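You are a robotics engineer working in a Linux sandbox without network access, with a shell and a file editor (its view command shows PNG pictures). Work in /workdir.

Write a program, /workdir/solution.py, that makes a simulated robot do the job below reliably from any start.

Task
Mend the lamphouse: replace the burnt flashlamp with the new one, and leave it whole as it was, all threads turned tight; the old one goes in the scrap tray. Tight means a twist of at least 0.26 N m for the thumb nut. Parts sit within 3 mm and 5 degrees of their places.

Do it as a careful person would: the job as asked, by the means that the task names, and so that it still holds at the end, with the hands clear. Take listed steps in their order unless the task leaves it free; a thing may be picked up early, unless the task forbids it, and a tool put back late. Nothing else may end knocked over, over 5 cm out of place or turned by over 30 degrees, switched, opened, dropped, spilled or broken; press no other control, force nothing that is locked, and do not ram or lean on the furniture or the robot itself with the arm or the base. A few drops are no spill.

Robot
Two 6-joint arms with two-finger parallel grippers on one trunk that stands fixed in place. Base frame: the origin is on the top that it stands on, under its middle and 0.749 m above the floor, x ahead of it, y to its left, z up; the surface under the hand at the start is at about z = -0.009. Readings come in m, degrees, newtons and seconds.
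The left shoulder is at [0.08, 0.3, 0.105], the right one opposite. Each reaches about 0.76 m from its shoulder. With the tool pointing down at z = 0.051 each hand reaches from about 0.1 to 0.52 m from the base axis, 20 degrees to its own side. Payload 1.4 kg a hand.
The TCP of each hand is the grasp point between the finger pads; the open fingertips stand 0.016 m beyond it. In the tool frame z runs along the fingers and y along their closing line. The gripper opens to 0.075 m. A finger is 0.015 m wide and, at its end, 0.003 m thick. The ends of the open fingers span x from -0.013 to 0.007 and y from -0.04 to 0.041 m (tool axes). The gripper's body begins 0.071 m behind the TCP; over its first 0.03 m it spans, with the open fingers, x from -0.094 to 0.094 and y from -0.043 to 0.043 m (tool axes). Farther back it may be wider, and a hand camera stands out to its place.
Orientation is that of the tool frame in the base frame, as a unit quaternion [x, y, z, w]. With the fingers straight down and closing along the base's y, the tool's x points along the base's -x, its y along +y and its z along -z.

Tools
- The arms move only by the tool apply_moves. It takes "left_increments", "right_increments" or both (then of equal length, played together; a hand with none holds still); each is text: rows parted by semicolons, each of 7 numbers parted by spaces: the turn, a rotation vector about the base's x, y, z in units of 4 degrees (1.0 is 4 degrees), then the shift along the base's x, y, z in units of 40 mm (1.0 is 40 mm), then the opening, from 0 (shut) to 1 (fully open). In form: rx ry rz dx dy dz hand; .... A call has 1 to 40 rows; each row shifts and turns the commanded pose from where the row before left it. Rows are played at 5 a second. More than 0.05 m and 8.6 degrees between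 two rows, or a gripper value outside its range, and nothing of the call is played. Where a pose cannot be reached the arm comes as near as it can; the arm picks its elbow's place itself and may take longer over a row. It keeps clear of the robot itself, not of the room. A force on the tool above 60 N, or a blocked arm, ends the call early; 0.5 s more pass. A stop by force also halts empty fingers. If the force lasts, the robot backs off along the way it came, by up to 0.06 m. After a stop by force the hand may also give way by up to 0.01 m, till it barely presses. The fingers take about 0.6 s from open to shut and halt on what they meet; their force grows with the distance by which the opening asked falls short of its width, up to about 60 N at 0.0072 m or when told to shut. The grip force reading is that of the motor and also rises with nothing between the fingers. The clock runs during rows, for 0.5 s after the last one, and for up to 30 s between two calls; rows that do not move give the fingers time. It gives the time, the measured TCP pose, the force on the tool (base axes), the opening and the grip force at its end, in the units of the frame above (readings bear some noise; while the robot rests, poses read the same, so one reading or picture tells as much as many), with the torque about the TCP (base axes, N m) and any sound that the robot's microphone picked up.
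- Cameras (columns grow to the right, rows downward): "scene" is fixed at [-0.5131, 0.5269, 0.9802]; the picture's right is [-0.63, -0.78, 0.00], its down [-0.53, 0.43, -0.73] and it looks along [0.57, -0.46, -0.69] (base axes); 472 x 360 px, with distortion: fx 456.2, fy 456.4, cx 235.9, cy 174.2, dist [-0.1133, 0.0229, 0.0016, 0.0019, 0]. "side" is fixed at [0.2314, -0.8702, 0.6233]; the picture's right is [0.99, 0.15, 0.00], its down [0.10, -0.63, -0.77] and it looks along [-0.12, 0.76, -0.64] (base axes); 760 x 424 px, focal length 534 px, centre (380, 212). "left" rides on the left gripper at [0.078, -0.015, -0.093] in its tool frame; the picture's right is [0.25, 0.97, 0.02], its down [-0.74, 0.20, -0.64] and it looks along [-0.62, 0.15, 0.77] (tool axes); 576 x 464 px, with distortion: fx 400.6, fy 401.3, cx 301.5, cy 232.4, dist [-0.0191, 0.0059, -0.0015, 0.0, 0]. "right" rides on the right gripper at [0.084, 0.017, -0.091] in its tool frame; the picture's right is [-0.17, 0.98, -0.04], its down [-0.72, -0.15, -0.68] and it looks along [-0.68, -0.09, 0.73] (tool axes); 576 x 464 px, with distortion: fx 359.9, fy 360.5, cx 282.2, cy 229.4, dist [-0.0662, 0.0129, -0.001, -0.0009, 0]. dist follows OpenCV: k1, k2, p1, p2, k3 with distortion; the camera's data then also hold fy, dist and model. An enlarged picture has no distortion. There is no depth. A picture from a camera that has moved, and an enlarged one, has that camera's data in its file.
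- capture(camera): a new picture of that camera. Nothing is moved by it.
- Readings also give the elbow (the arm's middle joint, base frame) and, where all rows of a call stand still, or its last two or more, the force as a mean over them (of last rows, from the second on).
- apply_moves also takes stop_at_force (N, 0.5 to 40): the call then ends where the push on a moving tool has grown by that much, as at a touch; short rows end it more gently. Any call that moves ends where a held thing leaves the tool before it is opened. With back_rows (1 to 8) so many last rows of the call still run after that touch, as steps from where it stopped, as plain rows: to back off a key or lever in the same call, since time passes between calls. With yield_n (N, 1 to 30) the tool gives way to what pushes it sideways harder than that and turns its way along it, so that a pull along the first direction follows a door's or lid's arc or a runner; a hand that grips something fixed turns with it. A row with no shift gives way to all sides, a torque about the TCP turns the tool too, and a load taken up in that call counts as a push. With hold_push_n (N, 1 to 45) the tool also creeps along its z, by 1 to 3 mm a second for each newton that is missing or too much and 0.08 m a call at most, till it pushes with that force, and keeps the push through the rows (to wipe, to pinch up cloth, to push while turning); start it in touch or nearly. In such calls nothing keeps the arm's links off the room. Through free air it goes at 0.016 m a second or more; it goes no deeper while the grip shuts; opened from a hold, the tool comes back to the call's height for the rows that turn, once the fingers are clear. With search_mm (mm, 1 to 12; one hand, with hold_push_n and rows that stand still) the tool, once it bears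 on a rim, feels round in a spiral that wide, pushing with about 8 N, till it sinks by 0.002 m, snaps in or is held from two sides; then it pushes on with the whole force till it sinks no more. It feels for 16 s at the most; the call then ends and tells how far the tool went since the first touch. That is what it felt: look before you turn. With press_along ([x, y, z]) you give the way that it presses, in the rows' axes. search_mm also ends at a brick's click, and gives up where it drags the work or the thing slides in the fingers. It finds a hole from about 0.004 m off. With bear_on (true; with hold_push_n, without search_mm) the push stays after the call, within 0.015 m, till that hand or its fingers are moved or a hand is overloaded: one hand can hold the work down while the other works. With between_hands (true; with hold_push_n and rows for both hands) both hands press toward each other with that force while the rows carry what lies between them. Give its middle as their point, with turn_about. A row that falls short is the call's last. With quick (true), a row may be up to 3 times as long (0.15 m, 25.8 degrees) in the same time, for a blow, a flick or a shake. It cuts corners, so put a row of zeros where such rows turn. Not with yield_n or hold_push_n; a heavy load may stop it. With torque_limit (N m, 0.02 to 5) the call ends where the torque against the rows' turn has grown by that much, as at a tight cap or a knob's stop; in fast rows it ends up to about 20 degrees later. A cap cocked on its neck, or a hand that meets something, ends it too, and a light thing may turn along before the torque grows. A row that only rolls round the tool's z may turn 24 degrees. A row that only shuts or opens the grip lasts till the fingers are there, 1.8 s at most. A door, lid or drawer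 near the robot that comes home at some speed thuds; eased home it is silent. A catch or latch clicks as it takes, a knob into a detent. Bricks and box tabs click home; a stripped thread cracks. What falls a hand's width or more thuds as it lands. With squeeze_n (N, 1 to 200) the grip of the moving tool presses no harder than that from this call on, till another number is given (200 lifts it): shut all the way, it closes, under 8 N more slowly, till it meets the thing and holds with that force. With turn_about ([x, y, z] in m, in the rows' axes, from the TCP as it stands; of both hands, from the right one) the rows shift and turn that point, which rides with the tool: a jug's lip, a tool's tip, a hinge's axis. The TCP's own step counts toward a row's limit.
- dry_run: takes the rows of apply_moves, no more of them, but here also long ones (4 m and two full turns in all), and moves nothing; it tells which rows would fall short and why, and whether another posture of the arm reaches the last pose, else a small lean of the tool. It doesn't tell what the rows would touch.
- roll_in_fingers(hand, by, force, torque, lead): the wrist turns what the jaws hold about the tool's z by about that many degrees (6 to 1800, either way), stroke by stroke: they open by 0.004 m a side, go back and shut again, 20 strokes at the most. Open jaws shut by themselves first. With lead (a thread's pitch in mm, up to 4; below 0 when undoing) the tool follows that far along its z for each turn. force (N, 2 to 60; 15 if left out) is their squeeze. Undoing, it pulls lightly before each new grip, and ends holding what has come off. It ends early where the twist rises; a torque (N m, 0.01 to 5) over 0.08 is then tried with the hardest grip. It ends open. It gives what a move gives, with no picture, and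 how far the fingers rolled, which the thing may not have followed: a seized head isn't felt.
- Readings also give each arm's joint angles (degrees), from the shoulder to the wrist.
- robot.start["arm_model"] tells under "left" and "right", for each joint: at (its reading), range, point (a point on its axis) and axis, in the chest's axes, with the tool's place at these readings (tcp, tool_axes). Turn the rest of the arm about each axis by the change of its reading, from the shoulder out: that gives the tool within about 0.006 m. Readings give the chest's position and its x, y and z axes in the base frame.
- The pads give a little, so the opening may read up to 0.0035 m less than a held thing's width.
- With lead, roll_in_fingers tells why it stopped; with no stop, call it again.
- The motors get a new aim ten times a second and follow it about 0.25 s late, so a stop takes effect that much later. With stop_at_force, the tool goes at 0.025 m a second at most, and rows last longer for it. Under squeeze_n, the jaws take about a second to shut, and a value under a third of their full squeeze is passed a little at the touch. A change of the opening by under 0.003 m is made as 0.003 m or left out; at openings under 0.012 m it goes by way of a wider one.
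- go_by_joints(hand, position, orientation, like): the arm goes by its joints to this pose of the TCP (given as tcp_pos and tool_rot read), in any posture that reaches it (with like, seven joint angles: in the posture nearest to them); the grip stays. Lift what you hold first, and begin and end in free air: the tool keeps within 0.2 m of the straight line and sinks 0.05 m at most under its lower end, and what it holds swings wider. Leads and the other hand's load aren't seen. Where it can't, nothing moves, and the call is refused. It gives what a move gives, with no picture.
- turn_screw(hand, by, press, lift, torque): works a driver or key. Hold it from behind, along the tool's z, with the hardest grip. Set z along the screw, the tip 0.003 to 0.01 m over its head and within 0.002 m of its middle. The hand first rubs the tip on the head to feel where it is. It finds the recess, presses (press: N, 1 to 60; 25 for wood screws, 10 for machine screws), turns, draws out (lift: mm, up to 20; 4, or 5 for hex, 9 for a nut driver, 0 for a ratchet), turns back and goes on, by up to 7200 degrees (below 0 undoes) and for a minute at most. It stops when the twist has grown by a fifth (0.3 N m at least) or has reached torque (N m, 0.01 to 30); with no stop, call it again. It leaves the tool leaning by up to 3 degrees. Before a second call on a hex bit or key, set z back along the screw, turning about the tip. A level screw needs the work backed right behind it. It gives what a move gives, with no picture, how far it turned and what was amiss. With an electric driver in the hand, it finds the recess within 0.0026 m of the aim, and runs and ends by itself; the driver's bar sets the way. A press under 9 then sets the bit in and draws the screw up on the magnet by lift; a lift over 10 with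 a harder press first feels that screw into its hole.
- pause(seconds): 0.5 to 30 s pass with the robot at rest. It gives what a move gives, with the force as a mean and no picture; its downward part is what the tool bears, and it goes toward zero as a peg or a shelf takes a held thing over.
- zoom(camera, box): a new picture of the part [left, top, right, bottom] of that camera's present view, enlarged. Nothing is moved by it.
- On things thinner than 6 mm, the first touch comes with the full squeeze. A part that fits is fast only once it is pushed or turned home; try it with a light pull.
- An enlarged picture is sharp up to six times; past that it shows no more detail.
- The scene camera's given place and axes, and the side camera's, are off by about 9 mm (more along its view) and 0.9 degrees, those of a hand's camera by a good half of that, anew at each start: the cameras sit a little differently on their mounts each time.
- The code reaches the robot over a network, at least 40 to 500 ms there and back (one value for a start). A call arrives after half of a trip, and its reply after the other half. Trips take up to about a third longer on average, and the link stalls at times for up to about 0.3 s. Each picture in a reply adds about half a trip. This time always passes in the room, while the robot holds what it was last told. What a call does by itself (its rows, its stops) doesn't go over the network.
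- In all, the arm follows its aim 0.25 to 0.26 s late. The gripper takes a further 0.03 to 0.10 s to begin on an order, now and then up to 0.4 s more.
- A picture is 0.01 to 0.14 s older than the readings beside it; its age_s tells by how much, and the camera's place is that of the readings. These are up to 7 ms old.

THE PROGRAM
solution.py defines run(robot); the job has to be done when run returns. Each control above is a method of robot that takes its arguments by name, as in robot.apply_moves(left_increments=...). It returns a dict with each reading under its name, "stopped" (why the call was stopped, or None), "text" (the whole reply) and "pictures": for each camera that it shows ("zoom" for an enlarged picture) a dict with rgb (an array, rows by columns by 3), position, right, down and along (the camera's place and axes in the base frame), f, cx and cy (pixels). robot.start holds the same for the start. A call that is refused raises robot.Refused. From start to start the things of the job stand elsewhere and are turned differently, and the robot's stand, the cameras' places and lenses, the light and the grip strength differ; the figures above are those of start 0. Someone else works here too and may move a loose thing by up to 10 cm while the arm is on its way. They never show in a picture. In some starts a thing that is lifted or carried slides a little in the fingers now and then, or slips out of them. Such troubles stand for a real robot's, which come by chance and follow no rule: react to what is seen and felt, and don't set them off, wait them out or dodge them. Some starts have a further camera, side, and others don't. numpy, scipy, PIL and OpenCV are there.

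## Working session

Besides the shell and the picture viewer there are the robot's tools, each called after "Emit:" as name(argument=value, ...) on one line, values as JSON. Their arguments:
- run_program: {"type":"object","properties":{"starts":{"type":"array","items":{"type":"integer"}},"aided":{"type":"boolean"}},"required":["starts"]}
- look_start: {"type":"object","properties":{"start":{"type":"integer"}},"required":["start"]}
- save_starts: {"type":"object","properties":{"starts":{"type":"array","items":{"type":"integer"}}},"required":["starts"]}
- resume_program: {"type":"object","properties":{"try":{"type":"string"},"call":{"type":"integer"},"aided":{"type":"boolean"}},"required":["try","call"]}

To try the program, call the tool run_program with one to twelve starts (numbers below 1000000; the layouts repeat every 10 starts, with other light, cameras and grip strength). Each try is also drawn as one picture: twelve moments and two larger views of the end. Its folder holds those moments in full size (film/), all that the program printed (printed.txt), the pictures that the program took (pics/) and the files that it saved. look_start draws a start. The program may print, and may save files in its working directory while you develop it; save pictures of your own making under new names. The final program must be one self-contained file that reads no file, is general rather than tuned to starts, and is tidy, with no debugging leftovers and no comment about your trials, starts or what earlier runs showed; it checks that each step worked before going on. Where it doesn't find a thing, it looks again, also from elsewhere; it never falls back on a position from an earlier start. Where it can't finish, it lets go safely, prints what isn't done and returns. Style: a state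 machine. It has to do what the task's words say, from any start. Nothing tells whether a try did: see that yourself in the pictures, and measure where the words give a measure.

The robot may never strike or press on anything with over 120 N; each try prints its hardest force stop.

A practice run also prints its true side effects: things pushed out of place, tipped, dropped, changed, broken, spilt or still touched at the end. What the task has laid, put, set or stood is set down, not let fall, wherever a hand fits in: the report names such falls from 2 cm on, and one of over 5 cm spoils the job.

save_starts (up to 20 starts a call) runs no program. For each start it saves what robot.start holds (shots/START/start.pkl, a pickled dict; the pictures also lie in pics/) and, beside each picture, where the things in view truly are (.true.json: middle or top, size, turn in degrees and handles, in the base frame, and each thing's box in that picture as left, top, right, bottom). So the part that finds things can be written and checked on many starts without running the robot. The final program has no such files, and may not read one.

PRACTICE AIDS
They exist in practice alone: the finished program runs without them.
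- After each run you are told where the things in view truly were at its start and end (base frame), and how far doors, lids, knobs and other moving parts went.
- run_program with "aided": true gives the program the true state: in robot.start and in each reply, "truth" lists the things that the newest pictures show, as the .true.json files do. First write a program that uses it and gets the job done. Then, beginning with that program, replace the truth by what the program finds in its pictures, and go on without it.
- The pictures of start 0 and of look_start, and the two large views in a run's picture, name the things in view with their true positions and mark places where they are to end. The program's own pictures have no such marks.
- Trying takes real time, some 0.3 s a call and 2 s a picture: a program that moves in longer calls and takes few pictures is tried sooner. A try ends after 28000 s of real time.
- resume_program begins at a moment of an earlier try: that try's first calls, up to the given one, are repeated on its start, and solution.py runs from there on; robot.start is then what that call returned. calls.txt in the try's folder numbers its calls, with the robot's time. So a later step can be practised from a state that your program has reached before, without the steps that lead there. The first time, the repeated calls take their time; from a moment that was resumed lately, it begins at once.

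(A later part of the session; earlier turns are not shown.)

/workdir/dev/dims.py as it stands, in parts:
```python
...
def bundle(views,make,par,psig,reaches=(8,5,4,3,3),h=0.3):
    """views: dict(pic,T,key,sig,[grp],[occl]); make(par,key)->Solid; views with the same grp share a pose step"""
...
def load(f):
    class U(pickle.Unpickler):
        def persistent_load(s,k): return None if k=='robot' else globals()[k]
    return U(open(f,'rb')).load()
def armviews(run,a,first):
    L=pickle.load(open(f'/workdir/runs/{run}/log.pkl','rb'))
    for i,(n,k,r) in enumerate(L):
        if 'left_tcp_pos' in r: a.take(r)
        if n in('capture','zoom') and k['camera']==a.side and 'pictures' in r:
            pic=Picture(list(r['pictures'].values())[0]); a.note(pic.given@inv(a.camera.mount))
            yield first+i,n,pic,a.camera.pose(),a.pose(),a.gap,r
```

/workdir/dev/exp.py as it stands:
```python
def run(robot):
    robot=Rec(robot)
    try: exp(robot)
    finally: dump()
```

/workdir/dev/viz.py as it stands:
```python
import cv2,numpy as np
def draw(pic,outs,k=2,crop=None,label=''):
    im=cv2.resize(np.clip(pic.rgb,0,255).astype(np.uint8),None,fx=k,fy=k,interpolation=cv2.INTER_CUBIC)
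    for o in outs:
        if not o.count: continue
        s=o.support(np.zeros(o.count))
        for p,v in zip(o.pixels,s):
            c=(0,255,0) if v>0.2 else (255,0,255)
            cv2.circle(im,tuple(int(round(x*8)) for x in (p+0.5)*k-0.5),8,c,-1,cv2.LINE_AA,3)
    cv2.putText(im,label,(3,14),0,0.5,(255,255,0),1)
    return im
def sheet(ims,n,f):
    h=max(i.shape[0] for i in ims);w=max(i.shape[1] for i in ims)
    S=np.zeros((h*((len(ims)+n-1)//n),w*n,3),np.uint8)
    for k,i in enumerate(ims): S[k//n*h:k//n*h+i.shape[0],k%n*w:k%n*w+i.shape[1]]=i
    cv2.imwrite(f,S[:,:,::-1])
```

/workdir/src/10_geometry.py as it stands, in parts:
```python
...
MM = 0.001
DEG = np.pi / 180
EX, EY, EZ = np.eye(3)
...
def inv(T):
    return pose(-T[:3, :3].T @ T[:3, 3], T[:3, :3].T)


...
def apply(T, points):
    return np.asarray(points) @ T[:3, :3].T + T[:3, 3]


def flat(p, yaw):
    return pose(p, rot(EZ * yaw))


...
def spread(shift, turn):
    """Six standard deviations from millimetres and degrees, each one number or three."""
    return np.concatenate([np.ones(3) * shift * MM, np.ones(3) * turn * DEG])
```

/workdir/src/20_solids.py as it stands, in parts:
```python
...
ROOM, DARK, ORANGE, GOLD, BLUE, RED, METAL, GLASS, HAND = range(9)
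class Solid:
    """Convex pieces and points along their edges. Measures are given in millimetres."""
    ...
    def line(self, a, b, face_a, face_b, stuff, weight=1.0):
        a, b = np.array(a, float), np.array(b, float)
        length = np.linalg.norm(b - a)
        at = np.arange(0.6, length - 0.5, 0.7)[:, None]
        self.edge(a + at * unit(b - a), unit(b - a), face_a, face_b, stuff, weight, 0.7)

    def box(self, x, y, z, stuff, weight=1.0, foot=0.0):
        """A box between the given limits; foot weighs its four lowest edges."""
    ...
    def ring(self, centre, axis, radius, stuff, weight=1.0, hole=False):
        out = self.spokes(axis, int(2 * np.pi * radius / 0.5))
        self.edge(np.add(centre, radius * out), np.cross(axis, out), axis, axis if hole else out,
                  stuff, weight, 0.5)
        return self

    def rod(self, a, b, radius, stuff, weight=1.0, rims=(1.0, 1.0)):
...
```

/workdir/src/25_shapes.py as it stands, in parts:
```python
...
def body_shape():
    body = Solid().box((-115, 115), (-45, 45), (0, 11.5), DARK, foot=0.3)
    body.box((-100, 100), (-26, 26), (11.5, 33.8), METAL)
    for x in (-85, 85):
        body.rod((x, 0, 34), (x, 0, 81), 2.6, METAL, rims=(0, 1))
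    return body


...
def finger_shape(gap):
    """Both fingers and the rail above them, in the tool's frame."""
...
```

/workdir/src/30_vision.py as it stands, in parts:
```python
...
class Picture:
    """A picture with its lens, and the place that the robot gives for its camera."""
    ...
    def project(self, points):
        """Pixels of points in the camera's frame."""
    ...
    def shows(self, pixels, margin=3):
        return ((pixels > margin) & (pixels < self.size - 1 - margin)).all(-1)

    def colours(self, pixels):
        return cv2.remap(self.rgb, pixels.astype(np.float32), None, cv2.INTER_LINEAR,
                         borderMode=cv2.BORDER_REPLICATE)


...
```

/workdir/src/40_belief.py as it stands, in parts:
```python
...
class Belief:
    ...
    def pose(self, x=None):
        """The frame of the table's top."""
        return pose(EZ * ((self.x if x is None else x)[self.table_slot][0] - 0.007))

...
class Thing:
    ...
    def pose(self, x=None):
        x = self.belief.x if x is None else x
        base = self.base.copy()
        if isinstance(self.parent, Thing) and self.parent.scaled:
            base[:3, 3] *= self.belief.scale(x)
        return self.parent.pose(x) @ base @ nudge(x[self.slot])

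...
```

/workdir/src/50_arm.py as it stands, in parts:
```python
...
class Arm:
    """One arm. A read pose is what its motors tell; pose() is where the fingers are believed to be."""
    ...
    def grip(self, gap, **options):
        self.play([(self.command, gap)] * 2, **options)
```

```bash
cd /workdir
python3 - <<'EOF'
import sys; sys.path.insert(0,'dev')
from off import *
d=pickle.load(open('shots/0/start.pkl','rb'))
for k,v in d['arm_model']['left'].items(): print(k,v)
print(d['arm_model']['right']['point'], d['arm_model']['right']['range'])
d=pickle.load(open('shots/7/start.pkl','rb')); print(d['arm_model']['left']['point'],d['arm_model']['left']['at'])
for s in range(20):
    d=pickle.load(open(f'shots/{s}/start.pkl','rb')); o=[]
    for side in('left','right'):
        p=Picture(d['pictures'][side]); T=pose(d[side+'_tcp_pos'],Rotation.from_quat(d[side+'_tool_rot']).as_matrix())@Arm.TO_FINGERS
        M=inv(T)@p.given; xs=np.arange(0,100.)
        ok=p.shows(p.project(apply(inv(M),np.column_stack([xs,0*xs,0*xs+8])*MM)))
        o.append(f"{T[:3,3]} cam {(M[:3,3]*1000).round()} near {xs[ok].max():.0f} lum {np.percentile(p.rgb.mean(2),(10,75)).round()}")
    print(s,*o, np.percentile(d['pictures']['scene']['rgb'].mean(2),75).round())
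EOF
```

```text
at [0.55, 25.33, 0.01, 74.85, 80.87, 89.73, 0.58]
range [[-148.0, 173.0], [-88.0, 118.0], [0.0, 0.0], [2.0, 175.0], [-88.0, 88.0], [2.0, 178.0], [-118.0, 118.0]]
point [[0.06, 0.3, -0.0409], [0.08, 0.2998, 0.0], [0.08, 0.2998, 0.0], [0.193, 0.2987, 0.2386], [0.4447, 0.2963, 0.2544], [0.4828, 0.296, 0.1797], [0.4427, 0.2962, 0.1451]]
axis [[0.0, 0.0, -1.0], [0.0095, 1.0, 0.0], [0.0, 0.0, 0.0], [0.0095, 1.0, 0.0], [0.0095, 1.0, 0.0], [0.9998, -0.0095, -0.0185], [0.0185, 0.0046, 0.9998]]
slides [False, False, False, False, False, False, False]
tcp [0.3963, 0.2956, 0.0149]
tool_axes [[-0.9998, -0.0006, 0.0185], [-0.0007, 1.0, -0.0046], [-0.0185, -0.0046, -0.9998]]
[[0.06, -0.3, -0.0409], [0.08, -0.2998, 0.0], [0.08, -0.2998, 0.0], [0.1022, -0.2996, 0.2631], [0.3544, -0.2971, 0.2597], [0.3923, -0.2967, 0.1849], [0.3521, -0.2969, 0.1504]] [[-148.0, 173.0], [-88.0, 118.0], [0.0, 0.0], [2.0, 175.0], [-88.0, 88.0], [2.0, 178.0], [-118.0, 118.0]]
[[0.06, 0.3, -0.0409], [0.0793, 0.3053, 0.0], [0.0793, 0.3053, 0.0], [0.0959, 0.3098, 0.2635], [0.3391, 0.3764, 0.2725], [0.3758, 0.3864, 0.1977], [0.3371, 0.3757, 0.1632]] [-15.31, 3.75, 0.01, 97.97, 79.37, 89.72, -14.98]
0 [0.4  0.3  0.12] cam [ 78. -16. -89.] near 64 lum [ 51. 180.] [ 0.31 -0.3   0.13] cam [ 84.  17. -87.] near 69 lum [ 50. 170.] 91.0
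1 [0.3  0.3  0.13] cam [ 76. -20. -90.] near 69 lum [ 42. 147.] [ 0.4  -0.3   0.12] cam [ 76.  11. -87.] near 60 lum [ 46. 125.] 176.0
2 [0.3  0.3  0.14] cam [ 81. -22. -85.] near 73 lum [ 55. 203.] [ 0.38 -0.4   0.12] cam [ 82.  21. -89.] near 77 lum [ 52. 193.] 165.0
3 [0.3  0.3  0.14] cam [ 76. -11. -87.] near 65 lum [ 46. 150.] [ 0.4  -0.3   0.13] cam [ 83.  23. -86.] near 71 lum [ 48. 132.] 177.0
4 [0.31 0.3  0.12] cam [ 78. -12. -90.] near 64 lum [ 43. 160.] [ 0.4  -0.3   0.13] cam [ 79.  11. -88.] near 69 lum [ 62. 203.] 160.0
5 [0.29 0.37 0.12] cam [ 77. -18. -87.] near 64 lum [ 52. 169.] [ 0.4  -0.29  0.12] cam [ 84.  23. -89.] near 74 lum [ 43. 149.] 165.0
6 [0.3  0.3  0.14] cam [ 80. -22. -90.] near 66 lum [ 42. 142.] [ 0.4  -0.3   0.12] cam [ 81.  19. -86.] near 71 lum [ 48. 151.] 171.0
7 [0.29 0.37 0.14] cam [ 84. -20. -89.] near 65 lum [ 52. 183.] [ 0.4  -0.29  0.12] cam [ 75.  18. -86.] near 58 lum [ 48. 177.] 183.0
8 [0.31 0.3  0.13] cam [ 80. -13. -88.] near 61 lum [ 54. 152.] [ 0.4  -0.3   0.12] cam [ 83.  17. -87.] near 74 lum [ 52. 154.] 158.0
9 [0.31 0.3  0.12] cam [ 82. -21. -88.] near 71 lum [ 52. 173.] [ 0.4  -0.29  0.12] cam [ 85.  21. -90.] near 78 lum [ 54. 164.] 200.0
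10 [0.4  0.3  0.12] cam [ 82. -20. -91.] near 64 lum [ 46. 127.] [ 0.31 -0.3   0.13] cam [ 80.  20. -88.] near 60 lum [ 58. 187.] 157.0
11 [0.31 0.3  0.13] cam [ 76. -15. -86.] near 75 lum [ 51. 168.] [ 0.4  -0.3   0.12] cam [ 88.  11. -91.] near 65 lum [ 54. 147.] 190.0
12 [0.3  0.3  0.14] cam [ 81. -18. -91.] near 73 lum [ 49. 158.] [ 0.38 -0.4   0.12] cam [ 80.  11. -90.] near 73 lum [ 49. 155.] 153.0
13 [0.3  0.3  0.14] cam [ 79. -21. -88.] near 69 lum [ 42. 133.] [ 0.4  -0.3   0.13] cam [ 75.  10. -85.] near 47 lum [ 47. 139.] 150.0
14 [0.31 0.3  0.12] cam [ 75. -14. -87.] near 59 lum [ 51. 164.] [ 0.4  -0.29  0.13] cam [ 82.  13. -88.] near 60 lum [ 62. 174.] 176.0
15 [0.29 0.37 0.12] cam [ 86. -13. -89.] near 65 lum [ 61. 213.] [ 0.4  -0.3   0.12] cam [ 83.  16. -86.] near 70 lum [ 52. 175.] 183.0
16 [0.3  0.3  0.14] cam [ 82. -19. -91.] near 66 lum [ 41. 131.] [ 0.4  -0.3   0.12] cam [ 79.  14. -86.] near 62 lum [ 39. 122.] 165.0
17 [0.29 0.37 0.14] cam [ 76. -19. -90.] near 66 lum [ 44. 163.] [ 0.4  -0.29  0.12] cam [ 76.  15. -89.] near 48 lum [ 49. 164.] 177.0
18 [0.31 0.3  0.13] cam [ 80. -23. -87.] near 71 lum [ 45. 147.] [ 0.4  -0.29  0.12] cam [ 77.  13. -87.] near 56 lum [ 49. 164.] 192.0
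19 [0.31 0.3  0.12] cam [ 83. -16. -89.] near 67 lum [ 48. 172.] [ 0.4  -0.29  0.12] cam [ 79.  22. -90.] near 58 lum [ 42. 148.] 181.0
```

```bash
cd /workdir && cat > dev/t9.py <<'EOF'
from dims import *
import json
def tru(s,name):
    for f in glob.glob(f'shots/{s}/pics/*.true.json'):
        ts=[t for t in json.load(open(f))['things'] if t['name']==name and t['centre'][0]<.45]
        if ts: return ts[0]
def tpose(t): return flat((*t['centre'][:2],t['foot_top_z'][0]),t['yaw']*DEG)
if __name__=='__main__':
  ims=[]
  for s,cam in((2,'side'),(5,'scene'),(9,'scene'),(4+6,'scene')):
    d=pickle.load(open(f'shots/{s}/start.pkl','rb')); pic=Picture(d['pictures'][cam])
    if s==2:
        j=json.load(open('runs/002_start2/pics/001_zoom.json')); j['rgb']=cv2.imread('runs/002_start2/pics/001_zoom.png')[:,:,::-1]; print(list(j)); pic=Picture(j)
    T=tpose(tru(s,'leaflet')); th=27*DEG
    u,v=np.meshgrid(np.arange(-250,250,.6),np.arange(330,-30,-.6))
    P=np.stack([u,-96.5+v*np.sin(th),v*np.cos(th)],-1)*MM
    ims.append(np.clip(pic.colours(pic.project(apply(inv(pic.given)@T,P))),0,255).astype(np.uint8))
  sheet(ims,2,'view/m.png')
  ims=[]
  for s in range(12):
    d=pickle.load(open(f'shots/{s}/start.pkl','rb')); pic=Picture(d['pictures']['scene'])
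    y,x=np.meshgrid(np.arange(650,-750,-2.2),np.arange(600,-250,-2.2))
    im=np.clip(pic.colours(pic.project(apply(inv(pic.given),np.stack([x,y,0*x-6],-1)*MM)))*170/np.percentile(pic.rgb,75),0,255).astype(np.uint8)
    im[((x%100<2.2)&(y%20<2.2))|((y%100<2.2)&(x%20<2.2))]=(0,255,255); ims.append(im)
  sheet(ims,3,'view/m2.png')
EOF
python3 dev/t9.py
```

```text
['position', 'right', 'down', 'along', 'f', 'cx', 'cy', 'age_s', 'rgb']
```

View /workdir/view/m.png

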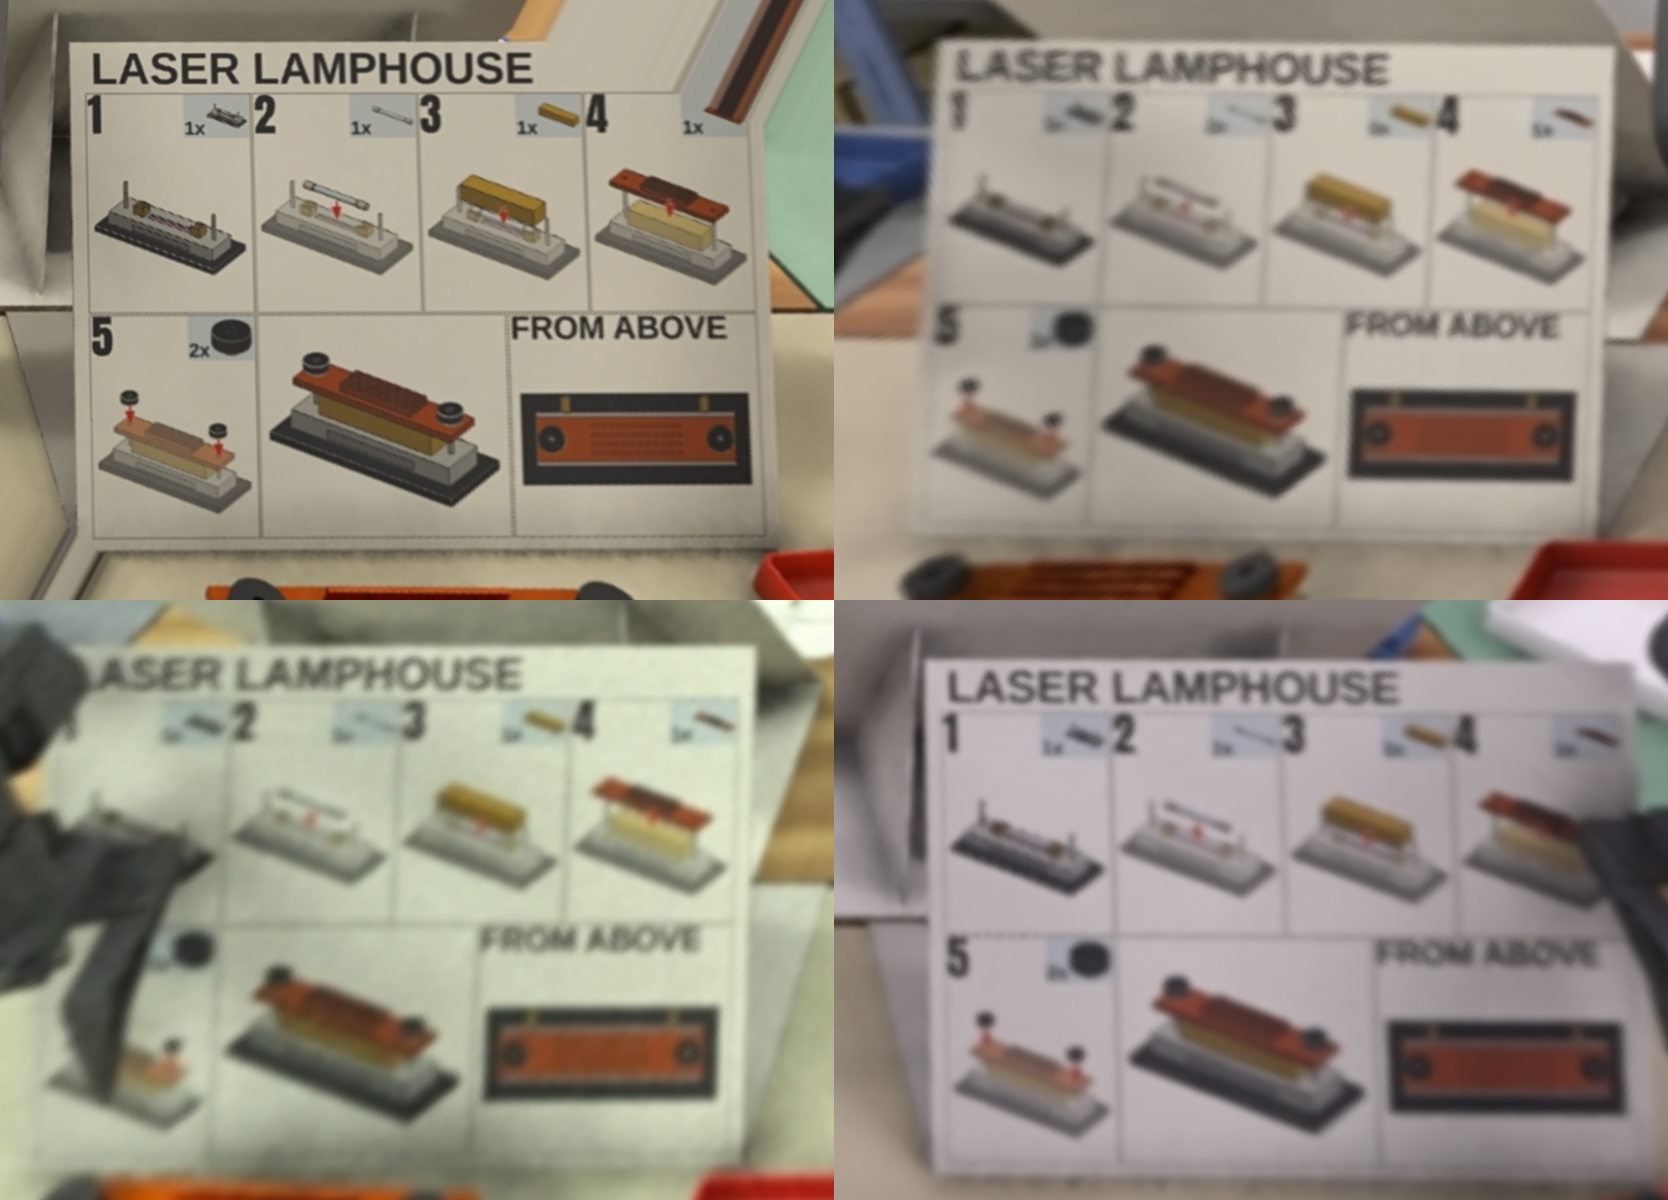

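View /workdir/view/m2.png

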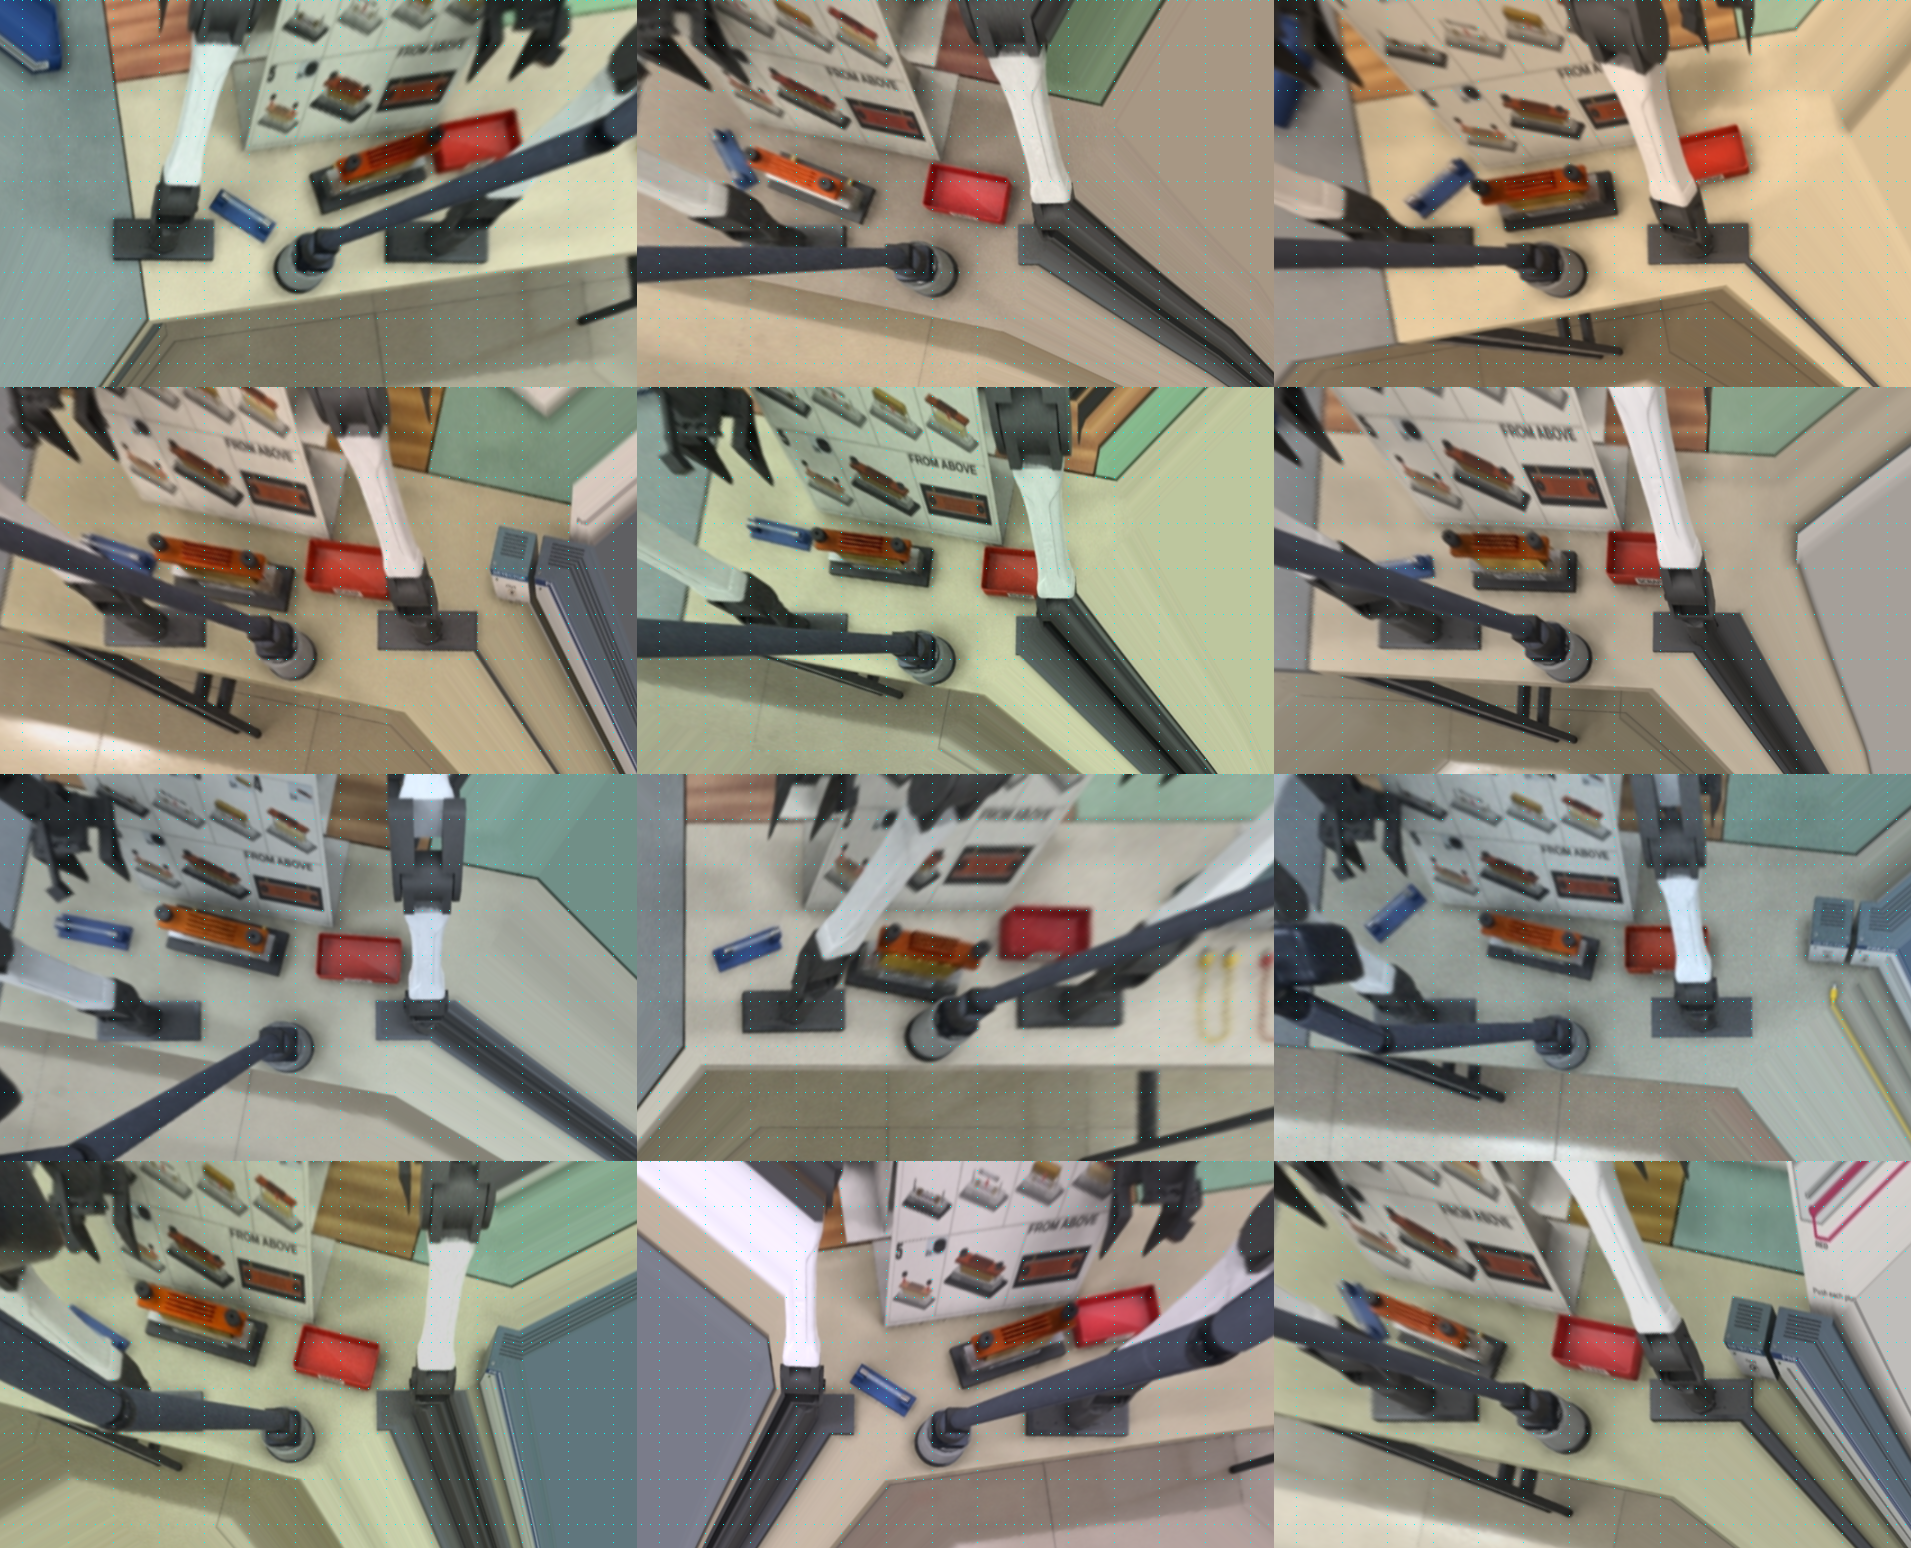

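```bash
cd /workdir && cat > dev/t10.py <<'EOF'
from dims import *
s=.9485
B,a,body,hood,plate,nuts=load('runs/009_start5/state117.pkl')
views=[];g=0;lv=[]
LF=flat((.378-.006,.084,B.pose()[2,3]),-92*DEG)
for run,first in(('007_start5',0),('009_start5',69),('010_start5',151)):
  for i,n,pic,C,H,gap,r in armviews(run,a,first):
    if n=='capture': g=(run,i)
    key=None
    if run[2]=='7' and 8<i<25: key='both'
    if run[2]=='9': key='one' if i<86 else 'plate' if 118<i<131 else 'hood' if 152<i<165 else None
    if key: views.append(dict(pic=pic,T=inv(C)@body.pose(),key=key,sig=spread(1,.3),grp=g,occl=[(finger_shape(gap),inv(C)@H)],i=i))
    if n=='capture' and (run[2]=='0' and i in(217,223,229,235,205,273) or run[2]=='9' and i in(229,71,78) or run[2]=='7' and i in(4,11,13,15,22)): lv.append(dict(pic=pic,T=inv(C)@LF,key=0,sig=spread(6,1.5),grp=0,occl=[(finger_shape(gap),inv(C)@H),(body_shape(),inv(C)@body.pose())],i=i))
def make(p,key):
    b=Solid(s).box((-p['bx'],p['bx']),(-p['by'],p['by']),(p['b0'],p['bz']),DARK,foot=.3).box((-p['kx'],p['kx']),(-26,26),(p['bz'],34),METAL)
    b.box((p['hx0']-p['hx'],p['hx0']+p['hx']),(p['hy0']-p['hy'],p['hy0']+p['hy']),(34,p['hz']),GOLD,foot=1)
    if key!='hood':
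        k='a' if key=='both' else 'b' if key=='one' else 'c'; ox,oy=p['ox'+k],p['oy'+k]
        b.box((ox-p['px'],ox+p['px']),(oy-p['py'],oy+p['py']),(p['p0'],p['p1']),ORANGE,foot=1)
        for y in(-1.5,-.5,.5,1.5): b.box((ox-p['fx'],ox+p['fx']),(oy+y*p['fp']-p['ft'],oy+y*p['fp']+p['ft']),(p['p1'],p['fz']),ORANGE)
    for e in(-1,1):
        b.rod((e*85,0,34),(e*85,0,80),3,METAL,rims=(0,0)); b.ring((e*85,0,p['st']),EZ,2,METAL,hole=True)
        if key=='both' or key=='one' and e>0:
            z=p['nz%d'%(e>0)]
            b.rod((e*85,0,z-p['nh']),(e*85,0,z),p['nr'],DARK).rod((e*85,0,z-16),(e*85,0,z-p['nh']),p['cr'],DARK,rims=(1,0)).ring((e*85,0,z+p['dz']),EZ,p['nhole'],DARK,hole=True)
        elif key!='hood': b.ring((ox+e*85,oy,p['p1']),EZ,p['hole'],ORANGE,hole=True)
    return b
par=dict(bx=115,by=45,b0=0,bz=11.5,kx=100,hx0=0,hy0=0,hx=71,hy=17,hz=62,oxa=0,oya=0,oxb=0,oyb=0,oxc=0,oyc=0,px=100,py=22,p0=62.3,p1=70,fx=45,fp=9,ft=1.3,fz=80,st=81,nz0=86,nz1=86.8,nh=10.7,nr=13.65,cr=9,nhole=3.1,dz=0,hole=3.9)
par=bundle(views,make,par,{'*':1,'cr':3},reaches=(12,8,5,4,3,3))
def make2(p,key):
    th=p['th']*DEG; P=lambda u,v,w=0:(u,-96.5+v*np.sin(th)+w,p['z']+v*np.cos(th)); n=np.array((0,-np.cos(th),np.sin(th))); up=np.cross(n,EX)
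    b=Solid()
    for (u0,u1,v0,v1),st in(((-p['w'],p['w'],p['v0'],297),METAL),((p['a0'],p['a1'],38,p['b1']),DARK)):
        b.line(P(u0,v0),P(u1,v0),n,-up-n*3,st);b.line(P(u0,v1),P(u1,v1),n,up-n*3,st);b.line(P(u0,v0),P(u0,v1),n,-EX-n*3,st);b.line(P(u1,v0),P(u1,v1),n,EX-n*3,st)
    for u in('u0','u1','u2','u3'): b.line(P(p[u],7),P(p[u],138),n,n,METAL)
    for v in('w0','w1','w2'): b.line(P(-201,p[v]),P(201,p[v]),n,n,METAL)
    b.edges[:,6:9]*=3
    return b
p2=dict(th=27,z=1,w=210,v0=0,a0=58,a1=196,b1=92,u0=-201,u1=-101,u2=52,u3=201,w0=7,w1=138,w2=267)
bundle(lv,make2,p2,{'*':.1},reaches=(30,20,12,8))
for k,v in enumerate(lv): v['grp']=k; v['T0']=v['T']; v['sig']=spread(1.5,.3)
bundle(lv,make2,p2,{'*':2},reaches=(8,5,4,3,3))
sheet([draw(v['pic'],[v['o']],1,label=str(v['i'])) for v in [v for v in views if v['i'] in(15,22,13,120)]+lv[-4:-2]],3,'view/m.png')
EOF
time python3 dev/t10.py; cp runs/009_start5/pics/138_zoom.png view/m2.png
```

```text
rms 0.4797416909196619
bx=114.93~0.16, by=44.81~0.07, b0=1.42~0.83, bz=11.21~0.24, kx=99.92~0.09, hx0=-0.90~0.16, hy0=-0.41~0.05, hx=70.92~0.14, hy=16.76~0.04, hz=61.76~0.22, oxa=0.22~0.15, oya=-0.05~0.08, oxb=0.14~0.16, oyb=-0.65~0.13, oxc=-0.66~0.16, oyc=-0.05~0.06, px=100.08~0.12, py=21.89~0.04, p0=62.39~0.27, p1=70.10~0.21, fx=44.99~0.14, fp=9.01~0.03, ft=1.37~0.03, fz=80.04~0.21, st=81.42~0.32, nz0=86.02~0.30, nz1=86.47~0.24, nh=10.06~0.25, nr=13.76~0.06, cr=6.28~0.52, nhole=3.13~0.14, dz=0.38~0.30, hole=3.98~0.09
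rms 0.8359126965073919
th=27.00~0.10, z=1.00~0.10, w=210.03~0.09, v0=0.15~0.09, a0=57.89~0.09, a1=195.96~0.10, b1=91.89~0.09, u0=-201.01~0.10, u1=-101.04~0.10, u2=52.06~0.09, u3=201.02~0.10, w0=6.97~0.09, w1=138.00~0.10, w2=267.00~0.10
rms 0.2570099935870829
th=28.67~0.45, z=0.81~0.59, w=211.09~0.58, v0=0.58~0.22, a0=57.81~0.48, a1=195.25~0.59, b1=91.82~0.31, u0=-201.08~0.64, u1=-102.33~0.59, u2=52.49~0.49, u3=201.34~0.64, w0=6.79~0.24, w1=138.29~1.03, w2=267.00~2.00
real	0m24.546s
user	0m24.865s
sys	0m0.630s
```

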